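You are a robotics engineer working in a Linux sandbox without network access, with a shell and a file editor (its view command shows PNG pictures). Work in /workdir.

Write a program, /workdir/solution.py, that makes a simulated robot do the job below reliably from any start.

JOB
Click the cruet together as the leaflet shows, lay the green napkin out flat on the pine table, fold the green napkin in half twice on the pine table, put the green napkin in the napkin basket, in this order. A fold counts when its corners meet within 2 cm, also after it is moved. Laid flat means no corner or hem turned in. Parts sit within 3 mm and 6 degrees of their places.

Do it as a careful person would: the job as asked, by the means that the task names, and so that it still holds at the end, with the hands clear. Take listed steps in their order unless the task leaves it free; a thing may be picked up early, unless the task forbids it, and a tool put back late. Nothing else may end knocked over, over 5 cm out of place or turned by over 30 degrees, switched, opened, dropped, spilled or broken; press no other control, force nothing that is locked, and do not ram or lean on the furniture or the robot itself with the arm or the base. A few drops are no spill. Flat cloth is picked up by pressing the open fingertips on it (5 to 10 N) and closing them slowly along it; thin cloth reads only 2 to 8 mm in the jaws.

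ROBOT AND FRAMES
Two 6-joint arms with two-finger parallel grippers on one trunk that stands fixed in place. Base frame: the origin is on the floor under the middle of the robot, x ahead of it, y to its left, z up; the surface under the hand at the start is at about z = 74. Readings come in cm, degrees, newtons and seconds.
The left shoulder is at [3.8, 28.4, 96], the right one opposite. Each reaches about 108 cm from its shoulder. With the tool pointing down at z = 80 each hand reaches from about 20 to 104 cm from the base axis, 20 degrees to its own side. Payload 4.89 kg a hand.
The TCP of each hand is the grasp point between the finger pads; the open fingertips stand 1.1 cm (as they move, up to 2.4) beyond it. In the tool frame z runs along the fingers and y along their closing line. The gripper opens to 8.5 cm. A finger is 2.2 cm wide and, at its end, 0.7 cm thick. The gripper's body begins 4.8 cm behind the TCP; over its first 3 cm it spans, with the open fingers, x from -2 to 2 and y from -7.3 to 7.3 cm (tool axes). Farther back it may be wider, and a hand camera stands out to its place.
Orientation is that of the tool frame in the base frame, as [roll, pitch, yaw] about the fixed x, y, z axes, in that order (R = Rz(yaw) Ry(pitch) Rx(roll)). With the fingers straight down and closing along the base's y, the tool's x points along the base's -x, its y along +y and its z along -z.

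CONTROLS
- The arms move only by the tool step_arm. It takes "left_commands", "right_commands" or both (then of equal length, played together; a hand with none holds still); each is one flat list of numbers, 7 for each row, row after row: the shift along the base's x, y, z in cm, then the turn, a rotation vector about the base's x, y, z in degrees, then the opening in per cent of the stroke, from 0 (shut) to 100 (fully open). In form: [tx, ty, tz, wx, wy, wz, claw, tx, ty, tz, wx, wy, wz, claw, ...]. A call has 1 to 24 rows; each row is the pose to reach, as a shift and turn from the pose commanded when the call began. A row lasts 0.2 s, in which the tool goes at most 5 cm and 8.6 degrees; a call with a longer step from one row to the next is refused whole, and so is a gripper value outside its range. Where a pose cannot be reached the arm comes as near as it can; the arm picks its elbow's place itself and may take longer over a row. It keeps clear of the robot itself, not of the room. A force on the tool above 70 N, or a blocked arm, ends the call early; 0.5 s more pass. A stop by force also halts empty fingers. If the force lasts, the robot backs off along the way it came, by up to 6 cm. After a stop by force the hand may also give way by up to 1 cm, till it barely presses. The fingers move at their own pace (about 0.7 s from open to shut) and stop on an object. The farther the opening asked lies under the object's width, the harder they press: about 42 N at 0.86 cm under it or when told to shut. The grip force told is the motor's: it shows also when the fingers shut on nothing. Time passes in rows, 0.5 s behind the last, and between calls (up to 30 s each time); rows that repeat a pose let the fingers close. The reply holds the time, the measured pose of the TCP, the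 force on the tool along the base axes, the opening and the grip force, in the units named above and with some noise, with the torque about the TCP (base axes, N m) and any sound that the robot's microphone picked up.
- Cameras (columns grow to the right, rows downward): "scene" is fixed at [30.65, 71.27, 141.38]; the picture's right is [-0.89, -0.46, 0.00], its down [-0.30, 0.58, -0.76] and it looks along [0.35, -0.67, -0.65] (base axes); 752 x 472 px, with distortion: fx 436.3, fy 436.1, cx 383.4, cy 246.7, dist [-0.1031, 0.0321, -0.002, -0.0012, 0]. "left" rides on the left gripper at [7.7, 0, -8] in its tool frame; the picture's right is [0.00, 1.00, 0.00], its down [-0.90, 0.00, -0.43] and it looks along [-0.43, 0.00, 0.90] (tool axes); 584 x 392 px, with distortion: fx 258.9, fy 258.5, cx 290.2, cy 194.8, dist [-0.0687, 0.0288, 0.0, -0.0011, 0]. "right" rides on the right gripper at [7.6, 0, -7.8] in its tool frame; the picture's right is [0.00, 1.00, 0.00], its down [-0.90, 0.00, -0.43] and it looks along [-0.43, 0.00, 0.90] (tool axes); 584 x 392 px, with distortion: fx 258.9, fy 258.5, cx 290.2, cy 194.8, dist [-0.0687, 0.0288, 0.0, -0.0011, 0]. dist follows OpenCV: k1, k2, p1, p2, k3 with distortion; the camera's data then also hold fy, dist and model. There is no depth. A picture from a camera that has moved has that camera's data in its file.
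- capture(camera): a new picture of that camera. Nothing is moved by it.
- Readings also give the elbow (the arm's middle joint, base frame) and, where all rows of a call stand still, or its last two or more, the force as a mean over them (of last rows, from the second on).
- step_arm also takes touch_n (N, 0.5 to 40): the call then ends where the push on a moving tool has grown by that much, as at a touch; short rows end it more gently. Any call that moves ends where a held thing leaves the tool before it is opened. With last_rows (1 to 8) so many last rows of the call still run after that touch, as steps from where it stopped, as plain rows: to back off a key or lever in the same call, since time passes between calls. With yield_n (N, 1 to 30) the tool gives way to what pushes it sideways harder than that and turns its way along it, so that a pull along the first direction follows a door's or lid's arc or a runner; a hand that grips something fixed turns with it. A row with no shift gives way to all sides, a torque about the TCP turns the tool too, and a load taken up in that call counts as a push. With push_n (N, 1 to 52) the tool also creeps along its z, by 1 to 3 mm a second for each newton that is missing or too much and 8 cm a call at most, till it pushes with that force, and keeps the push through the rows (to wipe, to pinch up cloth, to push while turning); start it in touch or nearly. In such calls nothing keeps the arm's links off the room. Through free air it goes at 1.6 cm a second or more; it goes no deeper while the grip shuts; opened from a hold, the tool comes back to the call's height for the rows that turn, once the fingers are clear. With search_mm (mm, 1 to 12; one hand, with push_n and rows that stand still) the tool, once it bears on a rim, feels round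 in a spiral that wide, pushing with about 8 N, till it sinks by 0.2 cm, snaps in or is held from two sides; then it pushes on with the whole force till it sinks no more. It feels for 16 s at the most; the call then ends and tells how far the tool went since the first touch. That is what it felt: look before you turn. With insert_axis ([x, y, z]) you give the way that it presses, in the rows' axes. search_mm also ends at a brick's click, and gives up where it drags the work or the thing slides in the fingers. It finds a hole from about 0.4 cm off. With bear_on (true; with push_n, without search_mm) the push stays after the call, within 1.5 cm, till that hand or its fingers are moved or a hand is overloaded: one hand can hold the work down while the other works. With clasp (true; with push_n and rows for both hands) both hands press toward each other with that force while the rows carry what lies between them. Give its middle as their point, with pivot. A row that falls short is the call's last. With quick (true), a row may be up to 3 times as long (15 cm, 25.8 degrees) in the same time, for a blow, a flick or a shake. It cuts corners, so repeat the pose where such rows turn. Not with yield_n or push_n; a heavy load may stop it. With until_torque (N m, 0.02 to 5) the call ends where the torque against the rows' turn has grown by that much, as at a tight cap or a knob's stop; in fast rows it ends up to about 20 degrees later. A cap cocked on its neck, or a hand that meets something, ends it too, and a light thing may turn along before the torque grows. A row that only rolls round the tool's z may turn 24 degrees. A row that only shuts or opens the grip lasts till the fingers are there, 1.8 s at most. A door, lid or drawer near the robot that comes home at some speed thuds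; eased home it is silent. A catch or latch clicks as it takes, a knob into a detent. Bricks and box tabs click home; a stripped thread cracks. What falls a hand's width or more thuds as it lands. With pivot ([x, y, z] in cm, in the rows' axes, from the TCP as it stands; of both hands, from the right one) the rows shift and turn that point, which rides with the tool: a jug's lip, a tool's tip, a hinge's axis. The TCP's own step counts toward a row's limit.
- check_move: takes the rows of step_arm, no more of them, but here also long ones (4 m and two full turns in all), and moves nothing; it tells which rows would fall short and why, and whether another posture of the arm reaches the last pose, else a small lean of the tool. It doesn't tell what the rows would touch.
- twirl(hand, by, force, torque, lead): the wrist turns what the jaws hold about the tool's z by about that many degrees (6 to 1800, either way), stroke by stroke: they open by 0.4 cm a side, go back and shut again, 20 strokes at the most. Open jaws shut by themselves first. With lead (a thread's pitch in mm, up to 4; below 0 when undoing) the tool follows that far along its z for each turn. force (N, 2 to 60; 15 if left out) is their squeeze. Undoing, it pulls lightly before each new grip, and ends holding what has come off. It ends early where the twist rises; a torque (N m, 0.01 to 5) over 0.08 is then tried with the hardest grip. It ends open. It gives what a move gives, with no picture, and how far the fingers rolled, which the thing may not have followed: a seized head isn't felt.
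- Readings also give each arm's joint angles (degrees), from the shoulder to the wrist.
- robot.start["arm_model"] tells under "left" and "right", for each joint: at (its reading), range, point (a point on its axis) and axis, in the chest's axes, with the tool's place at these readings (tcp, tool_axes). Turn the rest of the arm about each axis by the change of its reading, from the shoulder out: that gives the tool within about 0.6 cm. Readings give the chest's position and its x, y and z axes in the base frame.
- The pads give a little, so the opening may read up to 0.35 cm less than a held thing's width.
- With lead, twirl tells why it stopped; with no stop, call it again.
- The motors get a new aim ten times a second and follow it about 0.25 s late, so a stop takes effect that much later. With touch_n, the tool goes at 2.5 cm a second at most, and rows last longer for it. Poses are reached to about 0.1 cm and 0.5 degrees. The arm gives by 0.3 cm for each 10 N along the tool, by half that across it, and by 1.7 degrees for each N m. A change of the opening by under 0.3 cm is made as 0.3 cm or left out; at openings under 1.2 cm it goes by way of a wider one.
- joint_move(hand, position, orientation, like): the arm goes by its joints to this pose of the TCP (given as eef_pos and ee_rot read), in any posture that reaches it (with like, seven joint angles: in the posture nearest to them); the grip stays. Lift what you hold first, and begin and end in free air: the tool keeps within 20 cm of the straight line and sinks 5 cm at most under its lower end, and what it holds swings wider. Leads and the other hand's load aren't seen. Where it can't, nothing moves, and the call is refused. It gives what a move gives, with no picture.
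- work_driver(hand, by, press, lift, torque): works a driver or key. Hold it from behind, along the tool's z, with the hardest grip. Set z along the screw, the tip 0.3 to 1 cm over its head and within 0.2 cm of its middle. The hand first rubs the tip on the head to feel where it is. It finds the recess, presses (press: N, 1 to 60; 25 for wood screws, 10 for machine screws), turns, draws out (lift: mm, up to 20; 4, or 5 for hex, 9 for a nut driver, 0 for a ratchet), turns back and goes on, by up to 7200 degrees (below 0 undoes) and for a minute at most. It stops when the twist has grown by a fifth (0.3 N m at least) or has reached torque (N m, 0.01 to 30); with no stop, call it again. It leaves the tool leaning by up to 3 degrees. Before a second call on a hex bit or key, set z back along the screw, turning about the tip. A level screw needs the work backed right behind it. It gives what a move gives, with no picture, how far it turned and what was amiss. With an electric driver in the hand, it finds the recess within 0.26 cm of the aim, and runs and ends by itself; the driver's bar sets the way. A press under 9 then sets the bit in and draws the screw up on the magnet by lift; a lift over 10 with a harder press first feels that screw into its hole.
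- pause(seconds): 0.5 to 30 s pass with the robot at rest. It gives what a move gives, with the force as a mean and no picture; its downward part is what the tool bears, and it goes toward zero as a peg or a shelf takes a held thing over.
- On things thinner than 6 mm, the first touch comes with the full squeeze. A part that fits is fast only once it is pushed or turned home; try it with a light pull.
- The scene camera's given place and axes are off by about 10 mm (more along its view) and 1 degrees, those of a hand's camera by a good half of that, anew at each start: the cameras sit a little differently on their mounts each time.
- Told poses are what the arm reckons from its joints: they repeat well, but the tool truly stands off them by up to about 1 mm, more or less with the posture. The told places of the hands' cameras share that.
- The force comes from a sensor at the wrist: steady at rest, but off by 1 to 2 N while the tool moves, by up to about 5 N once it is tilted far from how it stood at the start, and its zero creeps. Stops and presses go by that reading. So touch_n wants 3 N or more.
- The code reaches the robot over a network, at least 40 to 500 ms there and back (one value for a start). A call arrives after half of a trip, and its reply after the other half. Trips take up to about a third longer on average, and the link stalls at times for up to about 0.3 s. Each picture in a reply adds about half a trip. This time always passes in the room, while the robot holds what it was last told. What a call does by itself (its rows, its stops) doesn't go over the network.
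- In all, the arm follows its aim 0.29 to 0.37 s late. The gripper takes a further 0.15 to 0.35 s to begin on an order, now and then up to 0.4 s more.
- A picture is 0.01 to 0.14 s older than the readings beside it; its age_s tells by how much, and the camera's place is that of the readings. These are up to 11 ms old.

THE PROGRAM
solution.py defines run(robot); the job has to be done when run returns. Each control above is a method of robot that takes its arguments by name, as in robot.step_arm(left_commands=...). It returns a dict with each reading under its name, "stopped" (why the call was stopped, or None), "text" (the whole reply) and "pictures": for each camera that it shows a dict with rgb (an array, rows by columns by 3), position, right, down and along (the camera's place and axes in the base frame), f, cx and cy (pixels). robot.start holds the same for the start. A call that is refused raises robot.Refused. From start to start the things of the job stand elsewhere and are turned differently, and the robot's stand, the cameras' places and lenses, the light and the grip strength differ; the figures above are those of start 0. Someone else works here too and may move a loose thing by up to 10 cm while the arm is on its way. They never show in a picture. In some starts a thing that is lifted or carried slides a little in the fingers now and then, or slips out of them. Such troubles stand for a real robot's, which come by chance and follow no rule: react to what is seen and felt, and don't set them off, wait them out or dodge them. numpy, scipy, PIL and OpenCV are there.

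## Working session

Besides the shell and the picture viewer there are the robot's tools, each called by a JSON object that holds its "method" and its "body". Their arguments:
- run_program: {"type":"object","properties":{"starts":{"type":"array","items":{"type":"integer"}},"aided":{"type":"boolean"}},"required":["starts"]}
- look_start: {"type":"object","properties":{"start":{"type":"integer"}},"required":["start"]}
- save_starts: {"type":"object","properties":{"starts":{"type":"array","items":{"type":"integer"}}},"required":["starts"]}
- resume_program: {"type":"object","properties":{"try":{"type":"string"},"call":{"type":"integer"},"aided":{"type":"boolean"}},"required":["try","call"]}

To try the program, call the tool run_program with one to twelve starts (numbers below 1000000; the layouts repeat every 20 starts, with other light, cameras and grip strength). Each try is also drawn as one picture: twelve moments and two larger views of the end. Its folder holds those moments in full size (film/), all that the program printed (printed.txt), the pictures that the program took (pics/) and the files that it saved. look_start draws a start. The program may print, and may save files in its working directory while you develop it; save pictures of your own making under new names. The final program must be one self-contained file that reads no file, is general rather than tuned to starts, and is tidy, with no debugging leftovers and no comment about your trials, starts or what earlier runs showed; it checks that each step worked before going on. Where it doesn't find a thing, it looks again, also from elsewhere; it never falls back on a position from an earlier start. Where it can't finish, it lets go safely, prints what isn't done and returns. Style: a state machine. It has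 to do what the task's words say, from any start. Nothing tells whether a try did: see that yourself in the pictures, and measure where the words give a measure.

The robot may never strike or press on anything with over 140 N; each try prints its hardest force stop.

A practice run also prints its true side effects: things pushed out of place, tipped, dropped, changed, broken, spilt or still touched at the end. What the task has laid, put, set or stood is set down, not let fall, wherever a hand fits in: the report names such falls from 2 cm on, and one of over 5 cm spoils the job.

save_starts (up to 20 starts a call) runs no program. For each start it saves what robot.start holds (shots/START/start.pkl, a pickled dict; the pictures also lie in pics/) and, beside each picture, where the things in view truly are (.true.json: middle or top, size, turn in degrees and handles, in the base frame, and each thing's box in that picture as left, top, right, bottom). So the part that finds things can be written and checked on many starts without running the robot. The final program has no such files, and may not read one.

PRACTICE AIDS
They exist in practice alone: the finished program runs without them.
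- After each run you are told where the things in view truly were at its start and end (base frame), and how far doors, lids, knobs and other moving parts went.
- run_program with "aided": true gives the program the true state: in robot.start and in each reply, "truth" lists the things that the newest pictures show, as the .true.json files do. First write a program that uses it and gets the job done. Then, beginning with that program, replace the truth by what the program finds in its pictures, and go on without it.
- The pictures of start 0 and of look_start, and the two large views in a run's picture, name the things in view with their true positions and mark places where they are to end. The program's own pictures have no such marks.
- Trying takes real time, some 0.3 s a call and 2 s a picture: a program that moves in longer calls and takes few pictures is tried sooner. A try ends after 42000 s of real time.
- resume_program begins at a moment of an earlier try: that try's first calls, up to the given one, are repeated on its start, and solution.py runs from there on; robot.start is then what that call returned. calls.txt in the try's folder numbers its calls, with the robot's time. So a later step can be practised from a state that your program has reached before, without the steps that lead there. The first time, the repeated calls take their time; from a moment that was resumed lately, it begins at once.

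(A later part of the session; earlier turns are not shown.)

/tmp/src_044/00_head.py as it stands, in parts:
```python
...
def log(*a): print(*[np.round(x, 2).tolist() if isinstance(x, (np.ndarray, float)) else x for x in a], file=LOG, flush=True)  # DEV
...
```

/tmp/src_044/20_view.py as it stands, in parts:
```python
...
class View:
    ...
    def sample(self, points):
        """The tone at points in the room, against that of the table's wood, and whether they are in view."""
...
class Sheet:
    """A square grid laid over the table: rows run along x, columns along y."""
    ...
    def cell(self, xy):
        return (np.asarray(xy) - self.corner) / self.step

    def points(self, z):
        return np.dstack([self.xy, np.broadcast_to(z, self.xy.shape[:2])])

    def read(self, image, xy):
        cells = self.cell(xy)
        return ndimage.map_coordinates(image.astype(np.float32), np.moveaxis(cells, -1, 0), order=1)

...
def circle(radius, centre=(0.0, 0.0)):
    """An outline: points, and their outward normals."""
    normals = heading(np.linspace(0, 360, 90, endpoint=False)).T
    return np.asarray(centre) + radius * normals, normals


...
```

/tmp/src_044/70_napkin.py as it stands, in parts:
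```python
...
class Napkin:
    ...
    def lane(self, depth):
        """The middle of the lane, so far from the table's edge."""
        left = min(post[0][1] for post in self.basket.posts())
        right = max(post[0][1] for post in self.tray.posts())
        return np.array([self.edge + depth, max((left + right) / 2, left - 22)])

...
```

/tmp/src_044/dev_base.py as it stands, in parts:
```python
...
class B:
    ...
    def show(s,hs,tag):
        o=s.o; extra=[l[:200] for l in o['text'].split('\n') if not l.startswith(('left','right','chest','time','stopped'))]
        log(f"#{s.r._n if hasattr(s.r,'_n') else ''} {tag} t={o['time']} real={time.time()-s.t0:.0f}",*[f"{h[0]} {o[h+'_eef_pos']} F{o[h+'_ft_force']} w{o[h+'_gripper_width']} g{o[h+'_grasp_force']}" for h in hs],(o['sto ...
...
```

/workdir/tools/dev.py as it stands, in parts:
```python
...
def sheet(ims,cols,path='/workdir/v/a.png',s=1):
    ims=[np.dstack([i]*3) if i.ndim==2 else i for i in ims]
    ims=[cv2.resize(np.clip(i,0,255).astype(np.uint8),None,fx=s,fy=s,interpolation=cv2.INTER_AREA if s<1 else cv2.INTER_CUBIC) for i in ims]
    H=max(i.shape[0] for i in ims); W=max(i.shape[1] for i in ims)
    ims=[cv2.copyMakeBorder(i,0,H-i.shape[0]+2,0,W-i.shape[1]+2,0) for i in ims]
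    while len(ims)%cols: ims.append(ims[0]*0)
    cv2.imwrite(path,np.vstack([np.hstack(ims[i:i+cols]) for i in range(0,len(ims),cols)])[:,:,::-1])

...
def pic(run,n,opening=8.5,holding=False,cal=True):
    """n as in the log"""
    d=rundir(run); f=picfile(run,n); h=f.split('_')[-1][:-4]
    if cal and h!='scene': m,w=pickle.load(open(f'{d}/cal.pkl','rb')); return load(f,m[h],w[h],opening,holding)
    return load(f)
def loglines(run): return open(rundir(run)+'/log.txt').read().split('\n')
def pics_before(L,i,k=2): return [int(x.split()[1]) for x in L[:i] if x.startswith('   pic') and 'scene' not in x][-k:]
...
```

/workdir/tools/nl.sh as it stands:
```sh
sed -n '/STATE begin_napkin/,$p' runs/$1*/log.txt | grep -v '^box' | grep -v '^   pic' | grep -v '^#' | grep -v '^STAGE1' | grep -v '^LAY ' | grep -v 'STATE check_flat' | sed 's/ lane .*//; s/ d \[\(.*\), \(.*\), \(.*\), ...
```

```bash
cd /workdir && for s in 88 97 85 98 91; do echo "== $s"; sh tools/nl.sh 044_start$s | sed -n '/STATE fold_once/,$p' | grep -E "NAP|STATE|END" | grep -v "check_overhang" | sed 's/ open.*//' | awk '!(/NAP/ && $0==last){print} {last=$0}'; done
```

```text
== 88
STATE fold_once 547.6 306
NAP gathered [[35.7 14.9 0.1] [34.6 -14.5 0.1] [9.5 -14.1 0.1] [10.3 15.5 0.1]] top 2.5
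NAP laid [[-1.6 3.6 -1.0] [27.7 3.6 0.1] [28.3 3.6 0.2] [-1.4 3.7 0.0]] top 2.2
NAP released [[-1.2 3.5 -1.4] [27.7 3.6 0.1] [28.2 3.6 0.2] [-1.3 3.7 0.0]] top 0.7
NAP seen [[-1.2 3.6 -1.4] [27.7 3.7 0.1] [28.2 3.7 0.2] [-1.3 3.8 0.0]] top 0.7
STATE fold_again 585.9 326
NAP under [[-1.1 3.6 -1.4] [27.7 3.7 0.1] [28.2 3.7 0.2] [-1.3 3.8 0.0]] top 0.7
NAP raised [[-0.8 3.9 1.2] [27.7 3.7 0.1] [28.2 3.7 0.2] [-0.8 4.1 2.1]] top 2.1
NAP gathered [[-0.5 3.8 1.6] [26.1 2.2 0.1] [26.3 1.9 0.2] [-1.7 4.5 3.4]] top 3.4
NAP top [[14.2 4.5 13.0] [0.7 1.6 0.2] [0.5 1.4 0.1] [14.2 5.2 15.1]] top 15.1
END [-0.19 8.72] 6.18
NAP laid [[4.1 2.2 1.9] [-0.7 2.0 0.2] [-0.8 1.8 0.1] [2.8 2.7 3.7]] top 3.7
NAP released [[-0.7 3.3 0.6] [-0.8 2.0 0.2] [-0.9 1.8 0.1] [-0.8 2.8 1.5]] top 2.0
NAP seen [[-1.7 4.0 1.0] [-0.8 2.0 0.2] [-0.9 1.8 0.1] [-1.2 2.8 0.8]] top 2.2
STATE press_crease 632.8 352
NAP pressing [[-1.9 3.8 1.1] [-1.2 2.1 0.1] [-1.3 1.9 0.0] [-1.4 2.7 0.9]] top 2.1
NAP seen [[-1.9 3.6 1.1] [-1.2 2.0 0.1] [-1.4 1.8 0.0] [-1.4 2.6 0.9]] top 2.1
STATE push_to_edge 647.2 360
NAP pushed [[-2.1 3.6 0.9] [-1.4 2.0 -0.1] [-1.5 1.8 -0.2] [-1.6 2.5 0.8]] top 2.0
NAP seen [[-2.1 3.7 0.9] [-1.4 2.1 0.0] [-1.5 1.9 -0.2] [-1.6 2.6 0.9]] top 2.0
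STATE push_to_edge 661.9 368
NAP pushed [[-2.3 3.4 0.2] [-1.5 1.8 -0.3] [-1.6 1.6 -0.6] [-1.8 2.3 0.5]] top 1.9
NAP seen [[-2.3 3.3 0.1] [-1.5 1.7 -0.3] [-1.6 1.5 -0.6] [-1.8 2.2 0.4]] top 1.9
STATE stow 676.6 376
NAP under [[-2.3 3.3 0.1] [-1.5 1.7 -0.3] [-1.6 1.5 -0.6] [-1.8 2.2 0.4]] top 1.8
NAP raised [[-1.9 3.1 2.7] [-1.0 2.1 2.3] [-1.1 1.9 2.4] [-1.3 2.3 2.6]] top 2.9
NAP gathered [[-1.7 2.7 3.9] [-1.3 2.2 3.2] [-1.2 1.9 3.0] [-1.5 2.0 3.7]] top 3.9
NAP top [[12.6 5.5 15.8] [12.5 4.9 14.9] [12.4 4.7 14.8] [12.6 4.8 15.3]] top 15.8
NAP over [[8.1 26.7 24.7] [8.0 26.2 23.9] [8.0 25.9 23.7] [8.1 26.1 24.3]] top 24.7
NAP laid [[20.2 27.0 4.7] [19.9 26.5 3.9] [19.8 26.2 3.7] [20.1 26.4 4.3]] top 4.7
NAP released [[23.3 26.5 0.8] [22.2 26.3 0.9] [21.8 26.1 0.9] [23.2 26.1 0.6]] top 2.3
NAP seen [[23.3 26.5 0.9] [22.2 26.3 0.9] [21.8 26.1 0.9] [23.2 26.1 0.6]] top 2.3
NAP pressing [[23.0 26.6 0.8] [22.4 26.5 0.8] [22.0 26.3 0.9] [23.0 26.2 0.6]] top 1.8
STATE check_basket 730.7 410
NAP seen [[23.0 26.6 0.8] [22.4 26.5 0.8] [22.0 26.3 0.9] [23.0 26.2 0.6]] top 2.1
== 97
STATE fold_once 406.4 248
NAP gathered [[9.5 -14.7 0.1] [9.8 14.4 0.1] [35.2 15.0 0.1] [34.6 -14.7 0.1]] top 2.8
NAP laid [[27.9 -8.3 0.2] [-1.2 -8.4 0.2] [-2.1 -8.0 -1.0] [27.5 -8.3 0.1]] top 2.3
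NAP released [[27.8 -8.3 0.2] [-1.2 -8.4 0.2] [-1.9 -8.1 -1.1] [27.5 -8.3 0.1]] top 1.7
NAP seen [[27.8 -8.3 0.2] [-1.2 -8.4 0.2] [-1.9 -8.1 -1.1] [27.5 -8.3 0.1]] top 1.7
STATE fold_again 447.6 269
NAP under [[27.8 -8.3 0.2] [-1.1 -8.4 0.8] [-1.3 -8.0 -1.0] [27.5 -8.3 0.1]] top 1.7
NAP raised [[27.8 -8.3 0.2] [-0.6 -8.2 2.1] [-1.2 -7.7 2.6] [27.5 -8.3 0.1]] top 2.6
NAP gathered [[27.2 -8.7 0.1] [-0.9 -8.0 2.8] [-1.2 -7.6 3.3] [26.9 -8.8 0.1]] top 3.3
NAP top [[0.3 -9.7 0.1] [14.3 -6.9 14.2] [14.3 -6.6 14.8] [0.9 -10.1 0.1]] top 14.8
END [-0.54 -2.46] 4.51
NAP laid [[0.8 -9.9 0.1] [2.8 -8.7 3.0] [2.5 -8.4 3.4] [1.4 -10.1 0.1]] top 3.4
NAP released [[0.8 -9.9 0.1] [1.3 -9.3 0.4] [0.5 -8.9 0.3] [1.3 -10.2 0.1]] top 2.7
NAP seen [[0.8 -9.9 0.1] [1.3 -9.3 0.4] [0.5 -8.9 0.3] [1.3 -10.2 0.1]] top 2.7
STATE press_crease 491.6 295
NAP pressing [[0.8 -9.8 0.1] [1.2 -9.2 0.4] [0.5 -8.9 0.3] [1.3 -10.1 0.1]] top 1.2
NAP seen [[0.8 -9.8 0.1] [1.2 -9.2 0.4] [0.5 -8.9 0.3] [1.3 -10.1 0.1]] top 1.4
STATE push_to_edge 505.7 303
NAP pushed [[-1.2 -9.1 0.0] [-0.8 -8.6 0.5] [-1.5 -8.2 0.4] [-0.7 -9.5 0.1]] top 1.5
NAP seen [[-1.2 -9.1 0.0] [-0.8 -8.6 0.5] [-1.5 -8.2 0.4] [-0.7 -9.5 0.1]] top 1.4
STATE push_to_edge 520.6 311
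NAP pushed [[-1.4 -8.8 -1.0] [-1.3 -8.3 0.5] [-2.1 -7.9 0.2] [-1.3 -9.2 0.2]] top 1.5
NAP seen [[-1.5 -8.8 -1.0] [-1.3 -8.3 0.5] [-2.1 -7.9 0.2] [-1.3 -9.2 0.1]] top 1.5
STATE stow 534.8 319
NAP under [[-1.3 -8.8 -1.2] [-1.3 -8.2 0.5] [-2.1 -7.8 0.2] [-1.3 -9.1 0.1]] top 1.5
NAP raised [[-1.1 -8.6 2.1] [-0.7 -7.9 2.6] [-1.2 -7.5 2.9] [-0.8 -8.8 2.1]] top 2.9
NAP gathered [[-0.7 -8.6 2.6] [-0.7 -8.0 2.9] [-1.0 -7.6 3.2] [-0.5 -8.9 2.4]] top 3.4
NAP top [[12.5 -7.7 14.3] [12.6 -7.1 14.4] [12.6 -6.7 14.9] [12.5 -8.0 13.9]] top 15.3
NAP over [[7.7 25.5 23.2] [7.9 26.1 23.4] [7.8 26.5 23.8] [7.8 25.2 22.8]] top 24.4
NAP laid [[20.0 25.5 3.5] [20.1 26.1 3.6] [20.2 26.5 4.1] [19.9 25.2 3.2]] top 4.4
NAP released [[21.9 25.2 0.7] [23.1 26.1 0.6] [23.2 26.5 0.6] [22.1 25.3 0.6]] top 2.0
NAP seen [[21.9 25.2 0.7] [23.1 26.1 0.6] [23.2 26.5 0.6] [22.1 25.3 0.6]] top 2.0
NAP pressing [[21.9 25.2 0.7] [23.1 26.1 0.6] [23.2 26.5 0.6] [22.1 25.3 0.6]] top 1.8
STATE check_basket 587.1 353
NAP seen [[21.9 25.2 0.7] [23.1 26.1 0.6] [23.2 26.5 0.6] [22.1 25.3 0.6]] top 2.0
== 85
STATE fold_once 675.2 390
NAP gathered [[9.7 -15.5 0.1] [10.0 13.7 0.8] [35.0 13.9 0.1] [34.4 -15.5 0.1]] top 2.5
NAP laid [[27.5 -7.3 0.1] [-1.8 -7.1 0.9] [-2.3 -6.9 -0.8] [27.1 -7.5 0.1]] top 2.2
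NAP released [[27.4 -7.3 0.1] [-1.7 -7.1 0.9] [-2.3 -6.9 -0.9] [27.1 -7.5 0.1]] top 1.2
NAP seen [[27.4 -7.3 0.1] [-1.7 -7.1 0.9] [-2.3 -6.9 -0.9] [27.1 -7.5 0.1]] top 1.2
STATE fold_again 712.4 411
NAP under [[27.4 -7.3 0.1] [-1.5 -7.1 1.5] [-1.8 -7.0 -0.5] [27.1 -7.5 0.1]] top 1.5
NAP raised [[27.4 -7.3 0.1] [-1.0 -6.9 2.4] [-1.3 -6.7 2.5] [27.1 -7.5 0.1]] top 2.5
NAP gathered [[26.4 -8.0 0.1] [-1.4 -7.0 3.1] [-1.5 -6.7 3.3] [26.1 -8.2 0.1]] top 3.3
NAP top [[0.6 -8.7 0.1] [14.3 -6.3 14.7] [14.2 -5.9 15.0] [0.9 -8.7 0.2]] top 15.0
END [-0.37 -1.72] 4.8
NAP laid [[1.0 -8.9 0.1] [2.7 -8.3 3.4] [2.5 -8.0 3.6] [1.2 -8.9 0.2]] top 3.6
NAP released [[1.0 -8.9 0.1] [1.2 -8.5 1.2] [0.5 -8.4 0.3] [1.2 -9.1 0.1]] top 1.3
NAP seen [[1.0 -8.9 0.1] [1.1 -8.5 1.1] [0.5 -8.4 0.3] [1.2 -9.1 0.1]] top 1.3
STATE press_crease 755.3 437
NAP pressing [[0.9 -8.9 0.1] [1.1 -8.6 1.0] [0.5 -8.4 0.3] [1.2 -9.1 0.1]] top 1.2
NAP seen [[1.0 -8.9 0.1] [1.1 -8.6 1.0] [0.5 -8.4 0.3] [1.2 -9.1 0.1]] top 1.3
STATE push_to_edge 769.3 445
NAP pushed [[-1.1 -8.1 -0.2] [-1.0 -7.7 1.1] [-1.6 -7.6 0.4] [-0.9 -8.3 0.1]] top 1.5
NAP seen [[-1.2 -8.1 -0.2] [-1.1 -7.7 1.1] [-1.6 -7.5 0.4] [-1.0 -8.2 0.2]] top 1.4
STATE push_to_edge 784.1 453
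NAP pushed [[-1.4 -7.6 -1.4] [-2.3 -7.2 0.6] [-2.6 -7.0 -0.2] [-2.0 -7.7 -0.4]] top 1.4
NAP seen [[-1.5 -7.6 -1.4] [-2.3 -7.1 0.6] [-2.7 -7.0 -0.3] [-2.0 -7.7 -0.4]] top 1.4
STATE stow 797.9 461
NAP under [[-0.4 -7.4 -1.5] [-2.1 -7.0 1.0] [-2.4 -6.9 -0.1] [-1.8 -7.6 -0.4]] top 1.4
NAP raised [[-0.4 -7.3 0.9] [-0.4 -6.4 3.7] [-0.9 -6.4 3.5] [-0.6 -7.2 3.0]] top 3.7
NAP gathered [[-0.4 -7.5 1.5] [-1.7 -6.4 3.7] [-2.0 -6.3 4.1] [-1.8 -6.7 3.5]] top 4.1
NAP top [[12.4 -6.7 13.3] [12.6 -5.6 15.7] [12.6 -5.5 16.2] [12.4 -5.9 15.6]] top 16.2
NAP over [[7.9 25.7 22.2] [8.0 26.8 24.7] [8.0 26.9 25.2] [7.9 26.5 24.6]] top 25.2
NAP laid [[19.0 26.0 2.4] [19.7 27.2 4.7] [19.8 27.3 5.2] [19.6 26.8 4.7]] top 5.2
NAP released [[22.4 26.5 1.9] [23.7 26.9 0.6] [23.7 27.0 0.7] [23.0 26.7 0.7]] top 2.0
NAP seen [[22.6 26.5 1.6] [23.7 26.9 0.6] [23.7 27.0 0.7] [23.0 26.7 0.7]] top 1.9
NAP pressing [[22.6 26.5 1.6] [23.7 26.9 0.6] [23.7 27.0 0.7] [23.1 26.7 0.7]] top 1.8
STATE check_basket 848.7 495
NAP seen [[22.6 26.5 1.6] [23.7 26.9 0.6] [23.7 27.0 0.7] [23.0 26.7 0.7]] top 1.9
== 98
STATE fold_once 703.4 370
NAP gathered [[34.8 -14.8 0.1] [9.4 -13.9 0.9] [9.2 15.3 0.1] [34.2 15.1 0.1]] top 2.6
NAP laid [[28.2 -8.0 0.1] [27.2 -8.1 1.2] [-1.9 -8.2 -0.2] [-1.6 -8.2 -0.3]] top 2.3
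NAP released [[28.2 -8.0 0.1] [27.2 -8.2 1.2] [-1.9 -8.2 -0.2] [-1.6 -8.2 -0.3]] top 1.4
NAP seen [[28.2 -8.0 0.1] [27.2 -8.2 1.2] [-1.9 -8.2 -0.2] [-1.6 -8.2 -0.3]] top 1.4
STATE fold_again 749.1 391
NAP under [[28.2 -8.0 0.1] [27.2 -8.2 1.2] [-1.9 -8.2 -0.2] [-1.5 -8.2 -0.3]] top 1.4
NAP raised [[28.2 -8.0 0.1] [27.2 -8.2 1.2] [-1.1 -8.1 2.1] [-1.0 -8.1 1.8]] top 2.1
NAP gathered [[28.2 -8.0 0.1] [27.2 -8.2 1.2] [-1.0 -8.1 2.6] [-0.8 -8.0 2.3]] top 2.6
NAP top [[0.0 -9.5 0.1] [0.3 -9.6 0.1] [14.3 -7.3 14.3] [14.3 -7.2 14.0]] top 14.3
END [-0.49 -2.28] 4.3
NAP laid [[0.0 -9.5 0.1] [0.3 -9.6 0.1] [3.0 -9.0 3.2] [3.1 -8.9 2.9]] top 3.3
NAP released [[0.0 -9.5 0.1] [0.3 -9.6 0.1] [0.4 -9.2 0.3] [0.6 -9.2 0.2]] top 1.4
NAP seen [[0.0 -9.5 0.1] [0.3 -9.6 0.1] [0.4 -9.2 0.3] [0.6 -9.2 0.2]] top 1.4
STATE press_crease 795.4 417
NAP pressing [[0.0 -9.5 0.1] [0.3 -9.6 0.1] [0.4 -9.2 0.3] [0.5 -9.2 0.2]] top 1.1
NAP seen [[0.0 -9.5 0.1] [0.3 -9.6 0.1] [0.4 -9.2 0.3] [0.6 -9.2 0.2]] top 1.4
STATE push_to_edge 809.7 425
NAP pushed [[-1.1 -9.3 0.1] [-0.8 -9.4 0.0] [-0.7 -9.0 0.3] [-0.5 -9.0 0.2]] top 1.6
NAP seen [[-1.1 -9.3 0.1] [-0.8 -9.4 0.0] [-0.7 -9.0 0.3] [-0.5 -9.0 0.2]] top 1.4
STATE push_to_edge 824.4 433
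NAP pushed [[-1.6 -8.8 -1.0] [-1.2 -9.0 -1.1] [-1.6 -8.6 0.3] [-1.5 -8.6 0.2]] top 1.5
NAP seen [[-1.6 -8.8 -1.0] [-1.2 -9.0 -1.2] [-1.6 -8.6 0.3] [-1.5 -8.6 0.2]] top 1.4
STATE stow 839.4 441
NAP under [[-1.6 -8.8 -0.8] [-1.1 -8.9 -1.3] [-1.6 -8.6 0.5] [-1.5 -8.6 0.4]] top 1.4
NAP raised [[-1.1 -8.7 2.4] [-1.1 -8.7 2.0] [-0.9 -8.5 2.4] [-0.8 -8.5 2.2]] top 4.0
NAP gathered [[-1.0 -8.6 2.9] [-0.8 -8.6 2.6] [-0.8 -8.5 2.8] [-0.8 -8.4 2.7]] top 3.0
NAP top [[12.6 -7.4 14.8] [12.5 -7.4 14.5] [12.6 -7.3 14.6] [12.6 -7.2 14.5]] top 14.9
NAP over [[7.8 25.0 23.8] [7.8 24.9 23.4] [7.9 25.1 23.5] [7.9 25.2 23.4]] top 23.8
NAP laid [[19.3 25.0 4.1] [19.2 24.9 3.7] [19.3 25.1 3.8] [19.3 25.2 3.7]] top 4.1
NAP released [[22.1 25.1 0.8] [21.1 24.8 1.4] [22.2 25.1 0.6] [22.1 25.3 0.7]] top 2.1
NAP seen [[22.1 25.0 0.8] [21.1 24.7 1.4] [22.2 25.0 0.6] [22.1 25.2 0.7]] top 2.1
NAP pressing [[22.0 24.9 0.8] [21.0 24.6 1.4] [22.1 24.9 0.6] [21.9 25.0 0.7]] top 1.9
STATE check_basket 893.8 475
NAP seen [[22.0 25.0 0.8] [21.0 24.7 1.5] [22.1 25.0 0.6] [21.9 25.1 0.7]] top 2.0
== 91
STATE fold_once 427.4 250
NAP gathered [[35.0 -13.7 0.1] [9.6 -12.8 0.1] [10.5 16.8 0.1] [35.3 15.8 0.1]] top 2.9
NAP laid [[27.8 3.8 0.1] [27.4 3.8 0.1] [-1.9 3.9 -0.6] [-1.7 3.7 -0.6]] top 2.3
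NAP released [[27.7 3.8 0.1] [27.4 3.7 0.1] [-1.9 3.9 -0.7] [-1.7 3.7 -0.7]] top 1.2
NAP seen [[27.7 3.9 0.1] [27.4 3.8 0.1] [-1.9 4.0 -0.7] [-1.7 3.8 -0.7]] top 1.2
STATE fold_again 465.1 270
NAP under [[27.7 3.9 0.1] [27.4 3.8 0.1] [-1.8 4.0 -0.8] [-1.7 3.8 -0.7]] top 1.2
NAP raised [[27.7 3.9 0.1] [27.4 3.8 0.1] [-1.4 4.1 1.8] [-1.3 4.0 1.6]] top 2.6
NAP gathered [[26.9 4.8 0.1] [26.6 4.7 0.1] [-1.3 3.5 2.5] [-1.2 4.0 2.3]] top 3.8
NAP top [[0.0 7.3 0.2] [0.1 7.3 0.1] [14.2 4.3 14.3] [14.2 4.8 14.2]] top 15.5
END [0.61 13.95] -5.61
NAP laid [[0.0 7.5 0.3] [0.2 7.5 0.1] [1.2 6.8 3.1] [1.4 7.4 2.9]] top 4.2
NAP released [[0.0 7.5 0.2] [0.2 7.5 0.1] [0.1 6.9 0.3] [-0.2 7.7 0.2]] top 1.8
NAP seen [[0.0 7.4 0.2] [0.2 7.4 0.1] [0.1 6.8 0.3] [-0.2 7.6 0.2]] top 1.7
STATE press_crease 526.6 299
NAP pressing [[0.0 7.4 0.2] [0.2 7.4 0.1] [0.1 6.8 0.3] [-0.2 7.6 0.2]] top 1.7
NAP seen [[0.0 7.5 0.2] [0.2 7.5 0.1] [0.1 6.9 0.3] [-0.2 7.7 0.2]] top 1.7
STATE push_to_edge 541.5 307
NAP pushed [[-1.8 5.4 -0.4] [-1.6 5.5 -0.4] [-1.7 4.8 0.2] [-2.1 5.6 -0.2]] top 1.7
NAP seen [[-1.8 5.3 -0.4] [-1.6 5.4 -0.4] [-1.7 4.7 0.2] [-2.1 5.5 -0.2]] top 1.4
STATE push_to_edge 557.9 315
NAP pushed [[-1.8 5.4 -0.9] [-1.6 5.5 -0.9] [-1.9 4.9 -0.1] [-2.3 5.6 -0.5]] top 1.5
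NAP seen [[-1.8 5.5 -0.9] [-1.6 5.6 -0.9] [-1.9 5.0 0.0] [-2.3 5.7 -0.5]] top 1.5
STATE stow 572.5 323
NAP under [[-1.8 5.5 -0.9] [-1.6 5.6 -0.9] [-1.9 5.0 0.0] [-2.3 5.7 -0.5]] top 1.5
NAP raised [[-1.0 5.6 1.9] [-1.0 5.7 1.7] [-1.1 5.1 2.1] [-1.3 5.8 2.3]] top 3.9
NAP gathered [[-1.2 5.6 2.6] [-1.2 5.8 2.4] [-1.3 4.8 2.8] [-1.4 5.7 3.0]] top 4.3
NAP top [[12.4 4.9 14.7] [12.4 5.0 14.5] [12.5 4.0 14.8] [12.5 4.9 15.0]] top 16.3
NAP over [[7.5 26.4 23.6] [7.5 26.5 23.5] [7.7 25.5 23.7] [7.6 26.4 24.0]] top 25.3
NAP laid [[19.3 27.6 3.8] [19.2 27.8 3.6] [19.4 26.8 3.8] [19.4 27.7 4.0]] top 5.3
NAP released [[21.9 27.5 0.7] [21.2 27.7 0.9] [22.1 26.9 0.6] [22.2 27.5 0.6]] top 2.1
NAP seen [[21.9 27.5 0.7] [21.2 27.6 0.9] [22.1 26.9 0.6] [22.2 27.5 0.6]] top 2.1
NAP pressing [[21.9 27.7 0.7] [21.2 27.8 0.9] [22.2 27.0 0.6] [22.2 27.7 0.6]] top 1.9
STATE check_basket 638.3 360
NAP seen [[21.9 27.7 0.7] [21.2 27.8 0.9] [22.2 27.0 0.6] [22.2 27.7 0.6]] top 2.0
```

```bash
cd /workdir && cat > tools/lays.py <<'EOF'
import sys,re,ast,numpy as np
for run in sys.argv[1:]:
    print('==',run); L=open(f'/workdir/runs/{run}/log.txt').read().split('\n'); L=L[next(i for i,l in enumerate(L) if 'begin_napkin' in l):]
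    cur=''
    for l in L:
        if l.startswith('STATE') and l.split()[1] in('lay_out','shake_out','fold_once'):
            print(cur); cur=l.split()[1][:5]+' '+l.split()[3]+' '
        elif l.startswith('GRIPS'): a=l.split(None,4); cur+=f"c{float(a[2]):.1f},{float(a[3]):.1f} "+re.sub(r'[\[ ]','',a[4]).replace('],','|').replace(']','')+' '
        elif l.startswith('PINCH'): cur+='P'+'/'.join(re.findall(r"': ([\d.]+)",l))+' '
        elif l.startswith('STRETCH'): a=l.split(); cur+=f"L{float(a[1]):.0f} "
        elif l.startswith('TRAIL'): cur+='TRAIL'+''.join(h[0] for h in ast.literal_eval(l[6:]))+' '
        elif l.startswith('NAP held'):
            c=np.array(ast.literal_eval(l[l.index('[['):l.index(']]')+2])); cur+='>' if c[:,2][c[:,0]>20].max(initial=0)>c[:,2][c[:,0]<20].max(initial=0) else '<'
        elif l.startswith('NAP seen'): op=l.split('open')[1].split()[0]; d=ast.literal_eval(l.split(' d ')[1].split(' lane')[0]); last=f" open {op} d{d[0]},{d[1]}"
        elif l.startswith('FLAT?'): cur+=last+' a'+l.split()[1]
        elif l.startswith('LYING'):
            v=[np.array(ast.literal_eval(x)) for x in re.findall(r'\[.*?\]',l)]; cur+=f" ly{v[0].min():.2f} bl{v[1].max():.1f}@{v[1].argmax()} as{v[2].max():.1f}"
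        elif l.startswith('#') and ('stopped' in l or 'fell' in l) and 'touch_n' not in l: cur+='!'+l.split()[0]+' '
    print(cur)
EOF
python3 tools/lays.py 044_start86 044_start93 044_start96 044_start83 044_start85 044_start98
```

```text
== 044_start86
 open 0.38 d3.4,11.7 a0.35
lay_o 219 c0.8,0.0 2.0,10.9,10|12.5,1.2,72 P0.19/0.19 L13 < open 0.68 d16.6,19.6 a0.64
lay_o 242 c1.0,1.0 27.6,7.4,4|27.9,-7.2,3 P0.72/0.65 L12 > open 0.76 d21.3,22.5 a0.72
lay_o 264 c0.9,1.0 12.2,7.8,92|34.2,7.6,84 P0.19/0.19 L18 < open 0.97 d28.0,28.6 a0.92
lay_o 287 c1.0,1.0 35.1,11.1,-2|35.2,-11.1,0 P0.19/0.19 L19 < open 0.98 d28.5,28.8 a0.95 ly0.85 bl0.9@0 as0.4
fold_ 310 P0.0/0.19 P0.0  open 0.88 d21.0,28.8 a0.84
lay_o 336 c1.0,1.0 6.1,9.8,111|27.4,13.7,98 P0.19/0.19 L19 < open 1.0 d28.7,28.7 a0.94 ly0.85 bl0.8@3 as0.7
fold_ 359 P0.0/0.19 !#373 P0.19 
shake 387 P0.19 TRAILr  open 0.29 d2.3,6.0 a0.26
lay_o 402 c0.3,0.3 21.7,6.8,72|36.5,0.9,46 P0.19/0.31 L15 > open 0.64 d7.1,16.1 a0.61
lay_o 425 c1.0,1.0 22.8,10.4,-12|17.0,-10.5,-15 P0.19/0.19 L19 > open 0.98 d28.1,28.2 a0.92
lay_o 448 c1.0,1.0 5.3,14.0,90|26.2,14.8,92 P0.19/0.19 L18 < open 0.97 d26.8,27.2 a0.92
lay_o 471 c0.5,1.0 36.3,-8.4,-80|15.0,-11.7,-88 P0.19/0.19 L19 > open 0.98 d27.9,28.7 a0.94 ly0.60 bl1.2@3 as0.4
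lay_o 494 c1.0,0.9 34.9,10.1,-1|35.9,-11.9,6 P0.19/0.19 L19 < open 1.0 d28.0,28.7 a0.95 ly0.71 bl1.1@3 as0.4
lay_o 517 c1.0,1.0 32.9,-14.6,-94|10.7,-13.7,-95 P0.19/0.19 L19 < open 0.95 d24.7,27.3 a0.9
lay_o 540 c1.0,1.0 9.9,14.2,98|32.2,15.0,97 P0.19/0.19 L19 < open 0.85 d21.0,25.2 a0.8
lay_o 563 c1.0,0.7 13.1,10.3,108|33.2,15.0,106 P0.17/0.19 !#572 TRAILr  open 0.38 d6.4,9.8 a0.33
lay_o 581 c0.1,0.0 31.8,-1.7,-44|17.6,-6.6,-87 P0.24/0.0 P0.19 L13 > open 0.72 d15.1,19.2 a0.67
lay_o 610 c0.9,1.0 13.7,10.2,-1|14.1,-3.6,7 P0.77/0.89 L11 > open 0.79 d15.1,18.7 a0.75
lay_o 632 c0.6,0.4 21.8,-10.0,-97|3.7,-6.2,-117 P0.19/0.19 L15 > open 0.86 d21.1,27.6 a0.82
lay_o 655 c0.9,1.0 36.0,6.8,-6|34.3,-14.5,-9 P0.19/0.19 L18 <
== 044_start93
 open 0.38 d3.4,11.7 a0.35
lay_o 201 c0.8,0.0 2.1,14.4,10|12.8,4.7,72 P0.2/0.2 L13 < open 0.69 d12.8,16.8 a0.64
lay_o 227 c1.0,1.0 26.2,-9.3,-86|6.2,-11.1,-89 P0.23/0.23 L17 > open 0.59 d8.4,14.4 a0.56
lay_o 250 c1.0,1.0 24.1,9.0,72|38.0,5.2,76 !#258 P0.0/0.2 P0.2 L13 > open 0.74 d14.8,18.7 a0.69
lay_o 279 c1.0,1.0 11.6,6.7,94|33.8,7.8,91 P0.17/0.2 L18 < open 0.98 d27.3,27.7 a0.94 ly0.96 bl1.3@2 as0.6
lay_o 302 c1.0,1.0 32.3,-16.3,-94|11.0,-14.4,-99 P0.2/0.2 L19 < open 0.99 d28.5,29.3 a0.94 ly0.98 bl0.6@1 as0.5
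fold_ 325 P0.2/0.2 
shake 346 P0.2 TRAILr  open 0.27 d3.9,5.2 a0.25
lay_o 361 c0.3,0.3 34.4,-2.3,-63|21.3,-5.0,-90 P0.23/0.73 L14 > open 0.4 d3.8,12.1 a0.36
lay_o 387 c0.5,0.4 34.7,10.0,14|35.7,-6.3,-57 P0.17/0.2 L22 > open 0.44 d4.3,20.0 a0.39
lay_o 410 c1.0,0.0 37.9,-2.1,-25|32.9,-18.1,-22 P0.2/0.23 L13 > open 0.47 d5.5,21.3 a0.42
lay_o 433 c1.0,0.4 35.4,15.4,2|36.9,-3.7,11 P0.2/0.2 L15 > open 0.85 d18.4,26.2 a0.81
lay_o 456 c1.0,1.0 36.6,-6.4,-81|14.4,-10.0,-84 P0.2/0.2 L19 > open 0.98 d28.6,29.0 a0.95 ly0.92 bl0.7@0 as0.3
fold_ 479 P0.2/0.2 
shake 500 P0.2 TRAILr  open 0.36 d7.7,9.6 a0.34
lay_o 515 c1.0,0.6 16.9,5.7,-7|17.7,-7.9,-4 P0.17/0.2 L13 < open 0.87 d19.8,22.0 a0.83
lay_o 538 c1.0,0.0 23.3,-11.2,-88|4.7,-11.8,-93 P0.17/0.2 L16 > open 0.93 d21.4,22.7 a0.89
lay_o 561 c1.0,1.0 11.7,-14.6,77|33.5,-19.1,80 P0.2/0.2 L19 < open 0.98 d25.5,26.1 a0.94 ly0.94 bl2.7@1 as2.6
lay_o 584 c1.0,1.0 3.1,10.7,1|3.2,-12.0,0 P0.2/0.2 L19 > open 0.99 d25.8,26.1 a0.95 ly0.84 bl2.6@1 as2.1
lay_o 607 c1.0,1.0 3.6,11.2,-1|3.3,-11.6,-1 P0.2/0.2 L19 > open 0.99 d25.8,26.0 a0.95 ly0.87 bl2.6@1 as2.4
lay_o 630 c1.0,1.0 3.4,11.2,0|3.5,-11.5,0 P0.0/0.2 P0.23 L19 < open 0.96 d24.5,25.6 a0.9
lay_o 662 c0.8,0.8 6.0,13.4,94|27.6,13.5,82 P0.2/0.2 L18 < open 0.96 d26.0,26.7 a0.92
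lay_o 685 c1.0,1.0 33.5,-11.9,-91|11.6,-10.1,-98 P0.2/0.2 L19 < open 0.99 d25.4,27.2 a0.94 ly0.51 bl2.2@1 as1.8
lay_o 708 c1.0,1.0 14.6,11.5,84|36.1,8.3,84 P0.2/0.2 L19 < open 0.96 d22.8,26.9 a0.92
lay_o 731 c1.0,1.0 36.8,-8.2,-80|15.2,-12.4,-80 P0.2/0.17 L19 < open 0.98 d24.1,26.1 a0.93 ly0.90 bl2.1@1 as4.1
lay_o 754 c1.0,1.0 13.9,11.8,88|35.8,9.1,85 P0.2/0.2 L19 <
== 044_start96
 open 0.38 d3.4,11.7 a0.34
lay_o 206 c0.2,0.9 4.0,17.6,97|20.1,17.7,102 P0.2/0.53 L13 > open 0.51 d13.5,15.0 a0.49
lay_o 229 c0.8,0.9 17.8,1.9,99|38.0,3.4,88 P0.2/0.2 L17 > open 0.79 d21.3,26.0 a0.75
lay_o 252 c0.9,1.0 15.5,8.9,83|37.6,5.8,78 P0.2/0.2 L19 > open 0.99 d28.6,29.1 a0.95 ly0.98 bl0.7@0 as0.6
fold_ 275 P0.2/0.2 
shake 295 P0.2 TRAILr  open 0.3 d3.1,9.1 a0.26
lay_o 310 c0.9,0.4 29.5,-0.6,-96|14.8,1.0,-109 P0.15/0.65 L14 > open 0.45 d11.9,17.1 a0.41
lay_o 333 c0.0,1.0 25.9,8.2,-55|19.1,-4.5,-5 P0.2/0.2 L13 < open 0.7 d15.4,26.3 a0.64
lay_o 359 c1.0,1.0 23.4,-5.4,-88|3.7,-4.6,-87 P0.2/0.2 L17 < open 0.99 d27.5,27.6 a0.94 ly0.90 bl1.4@1 as0.4
lay_o 382 c1.0,1.0 12.2,8.8,-12|8.7,-12.7,-8 P0.2/0.2 L18 < open 1.0 d26.8,27.8 a0.92
lay_o 408 c1.0,0.9 2.9,17.3,-7|1.4,-4.9,0 P0.2/0.2 L18 < open 0.97 d26.5,27.1 a0.93 ly0.76 bl1.7@1 as1.3
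lay_o 431 c1.0,1.0 3.3,11.1,-3|1.6,-11.4,-7 P0.2/0.2 L19 < open 0.99 d27.0,27.2 a0.94 ly0.93 bl1.6@1 as1.1
lay_o 454 c1.0,1.0 3.3,11.1,0|3.3,-11.7,2 P0.2/0.2 L19 < open 0.97 d26.9,27.2 a0.94 ly0.91 bl1.6@1 as1.1
lay_o 477 c1.0,1.0 3.5,11.1,0|3.6,-11.7,1 P0.2/0.2 L18 < open 0.98 d26.8,27.7 a0.94 ly0.86 bl1.6@1 as1.0
lay_o 500 c1.0,1.0 3.5,11.6,-2|3.3,-11.2,0 P0.2/0.2 L19 < open 0.96 d26.8,27.2 a0.94 ly0.88 bl1.7@1 as1.4
lay_o 523 c1.0,1.0 3.5,10.9,-1|3.6,-11.8,1 P0.2/0.2 L18 < open 0.97 d26.7,27.2 a0.93 ly0.84 bl1.7@1 as1.3
lay_o 546 c1.0,1.0 3.2,10.6,1|3.5,-12.0,0 P0.2/0.2 L18 < open 0.97 d25.9,27.8 a0.92
lay_o 572 c1.0,1.0 1.4,6.5,0|3.4,-15.8,6 P0.2/0.2 L18 < open 0.98 d26.8,27.4 a0.94 ly0.83 bl1.8@1 as1.2
lay_o 595 c1.0,1.0 2.4,10.8,4|3.6,-11.9,1 P0.2/0.2 L18 < open 0.98 d26.7,27.1 a0.94 ly0.92 bl1.6@1 as1.2
lay_o 618 c1.0,1.0 3.3,10.8,0|3.5,-11.9,1 P0.2/0.2 L18 < open 0.97 d26.8,27.0 a0.93 ly0.91 bl1.8@1 as1.6
lay_o 641 c1.0,1.0 3.3,10.8,0|3.6,-11.9,1 P0.2/0.2 L18 <
== 044_start83
 open 0.38 d3.4,11.7 a0.35
lay_o 199 c0.3,0.8 3.8,13.6,96|19.8,13.8,103 P0.21/0.31 L14 > open 0.58 d16.3,21.9 a0.56
lay_o 225 c0.2,1.0 17.9,2.6,96|36.2,2.6,70 P0.21/0.23 L15 < open 0.79 d18.5,19.2 a0.75
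lay_o 248 c1.0,1.0 11.4,7.9,93|34.0,9.1,91 P0.21/0.21 L19 < open 0.88 d21.3,27.5 a0.83
lay_o 271 c1.0,0.9 12.9,12.0,85|34.9,10.5,85 P0.21/0.21 L18 > open 0.99 d28.6,29.1 a0.94 ly0.97 bl0.5@0 as0.4
fold_ 294 P0.21/0.21 P0.21/0.21 
shake 365 P0.21 TRAILr  open 0.39 d3.5,9.4 a0.36
lay_o 380 c1.0,0.5 31.1,-0.3,-127|16.3,-3.6,-74 P0.16/0.23 L19 > open 0.78 d14.8,20.3 a0.76
lay_o 403 c1.0,1.0 10.5,1.8,16|17.1,-18.1,12 P0.21/0.21 L19 < open 0.89 d25.0,25.2 a0.86
lay_o 426 c1.0,0.9 27.5,-12.8,-83|5.6,-13.3,-89 P0.21/0.21 L19 < open 0.95 d26.2,28.4 a0.91
lay_o 449 c1.0,0.8 33.5,-11.1,-73|12.1,-14.8,-85 P0.23/0.21 L18 < open 0.94 d22.3,27.6 a0.9
lay_o 472 c1.0,0.8 34.1,11.7,10|35.3,-10.2,0 P0.21/0.21 L19 < open 0.99 d25.3,26.3 a0.94 ly0.83 bl2.2@2 as1.5
lay_o 495 c0.7,0.9 32.7,-12.6,-97|11.0,-10.5,-99 P0.21/0.0 P0.21 L20 > open 0.99 d28.6,29.0 a0.96 ly0.61 bl0.6@2 as0.4
lay_o 524 c0.9,1.0 15.7,9.5,84|37.7,7.4,85 P0.21/0.21 L19 < open 0.93 d22.9,27.9 a0.9
lay_o 547 c1.0,1.0 11.7,13.0,88|34.1,11.9,87 P0.21/0.21 L19 < open 0.95 d25.8,28.4 a0.91
lay_o 570 c0.9,0.9 33.5,-12.9,-90|11.3,-13.7,-91 P0.21/0.21 L19 < open 0.89 d21.2,27.2 a0.84
lay_o 593 c0.9,0.9 36.6,-8.1,-84|15.5,-11.7,-80 P0.21/0.08 P0.16 L19 > open 1.0 d29.1,29.2 a0.96 ly0.94 bl0.5@2 as0.5
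fold_ 622 P0.21/0.21 P0.21/0.21 P0.31/0.31 
== 044_start85
 open 0.38 d3.4,11.7 a0.35
lay_o 203 c0.9,0.0 2.1,11.9,10|12.8,2.2,74 P0.2/0.2 L13 < open 0.71 d18.5,22.6 a0.67
lay_o 226 c0.9,1.0 4.0,8.9,-2|5.2,-12.7,30 P0.2/0.2 L17 < open 0.96 d25.9,26.0 a0.92
lay_o 252 c1.0,1.0 3.6,9.5,89|25.6,10.7,93 P0.2/0.2 L18 < open 0.95 d22.6,26.8 a0.91
lay_o 275 c0.8,1.0 10.2,13.9,100|32.5,15.5,81 P0.2/0.17 L19 < open 0.9 d20.6,24.6 a0.86
lay_o 298 c1.0,0.0 16.7,9.3,96|34.8,10.6,95 P0.2/0.2 L15 > open 0.9 d25.1,28.0 a0.85
lay_o 321 c1.0,1.0 12.9,12.9,87|35.5,10.8,82 P0.2/0.2 L18 > open 0.88 d22.0,27.2 a0.84
lay_o 344 c1.0,1.0 14.3,10.7,80|36.1,7.7,83 P0.2/0.24 L18 < open 0.93 d22.7,28.1 a0.9
lay_o 367 c1.0,1.0 11.7,13.0,87|33.9,11.5,87 P0.2/0.2 L18 < open 1.0 d28.6,29.0 a0.96 ly0.95 bl0.6@0 as0.4
fold_ 390 P0.2/0.2 P0.2/0.2 P0.31/0.37 
== 044_start98
 open 0.33 d3.5,11.3 a0.32
lay_o 194 c0.1,0.0 21.4,8.8,-62|7.8,8.8,-119 P0.2/0.2 L22 > open 0.55 d6.0,12.4 a0.53
lay_o 217 c0.2,1.0 19.2,5.2,98|33.1,6.3,87 !#225 P0.2/0.0 P0.65 P0.2 L13 > open 0.78 d15.3,22.5 a0.75
lay_o 255 c1.0,1.0 12.3,7.0,91|34.7,7.3,91 P0.2/0.2 L19 < open 1.0 d28.6,28.8 a0.96 ly0.82 bl0.6@3 as0.9
lay_o 278 c1.0,1.0 11.3,13.5,90|33.1,13.9,91 P0.2/0.2 L19 < open 0.99 d28.4,29.1 a0.95 ly0.97 bl0.4@2 as1.0
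lay_o 301 c1.0,1.0 35.5,11.4,0|35.6,-11.1,-3 P0.2/0.2 L18 < open 1.0 d28.7,28.9 a0.95 ly0.96 bl0.4@0 as0.9
lay_o 324 c1.0,1.0 34.9,11.8,4|36.3,-10.6,1 P0.2/0.2 L18 < open 0.98 d28.2,28.9 a0.94 ly0.96 bl0.5@0 as0.8
lay_o 347 c1.0,1.0 34.2,-13.0,-88|13.0,-15.2,-83 P0.2/0.2 L18 < open 1.0 d28.7,29.0 a0.96 ly0.87 bl0.3@2 as0.6
fold_ 370 P0.2/0.2 P0.2/0.2 !#447 P0.33/0.33 
```

```bash
cd /workdir && cat > tools/after.py <<'EOF'
# after.py start:call ... : the napkin before and after the lay that begins at that call
exec(open('/workdir/tools/cs.py').read())
RUN=os.environ.get('RUN','044'); ims=[]
def shot(run,L,i,tag,grips=None):
    l=L[i]; c=np.array(ast.literal_eval(l[l.index('[['):l.index(']]')+2])); lane=np.array(ast.literal_eval(l.split('lane')[1].strip()))
    vs=[pic(run,n) for n in pics_before(L,i)]; sh=Sheet(lane+[21,0],22,22/150)
    t,s=vs[0].sample(sh.points(74.2)); t2,s2=vs[1].sample(sh.points(74.2)); t=np.where((s&((sh.xy[...,1]>lane[1])|~s2))[...,None],t,t2)
    im=np.ascontiguousarray(show(t,np.log([200,160,105])).astype(np.uint8)); px=lambda p:tuple(int(x) for x in (300-sh.cell(p[:2]+lane))[::-1].round())
    for k,p in enumerate(c): cv2.circle(im,px(p),2,(255,0,0),-1); cv2.putText(im,f'{k}',px(p),0,.5,(255,0,0),1)
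    for g in grips or (): cv2.circle(im,px(np.array(g[:2])),4,(0,0,255),2)
    cv2.putText(im,tag,(3,12),0,.45,(0,0,255),1); return im
for a in sys.argv[1:]:
    s,*ns=a.split(':'); run=f'{RUN}_start{s}'; L=loglines(run)
    for n in ns:
        i=next(k for k,l in enumerate(L) if l.startswith('STATE') and l.endswith(' '+n) and 'check' not in l)
        b=max(k for k in range(i) if L[k].startswith('NAP seen'))
        g=ast.literal_eval(L[i+1].split(None,4)[4]) if L[i+1].startswith('GRIPS') else None
        ims.append(shot(run,L,b,f'{s} before {n}',g))
sheet(ims,5)
EOF
python3 tools/after.py 85:252:275:298:321:344 85:367 83:524:547:570:593 86:517:540:563 93:708:731 96:382:408:431 93:584:607
```

```text
(no output)
```

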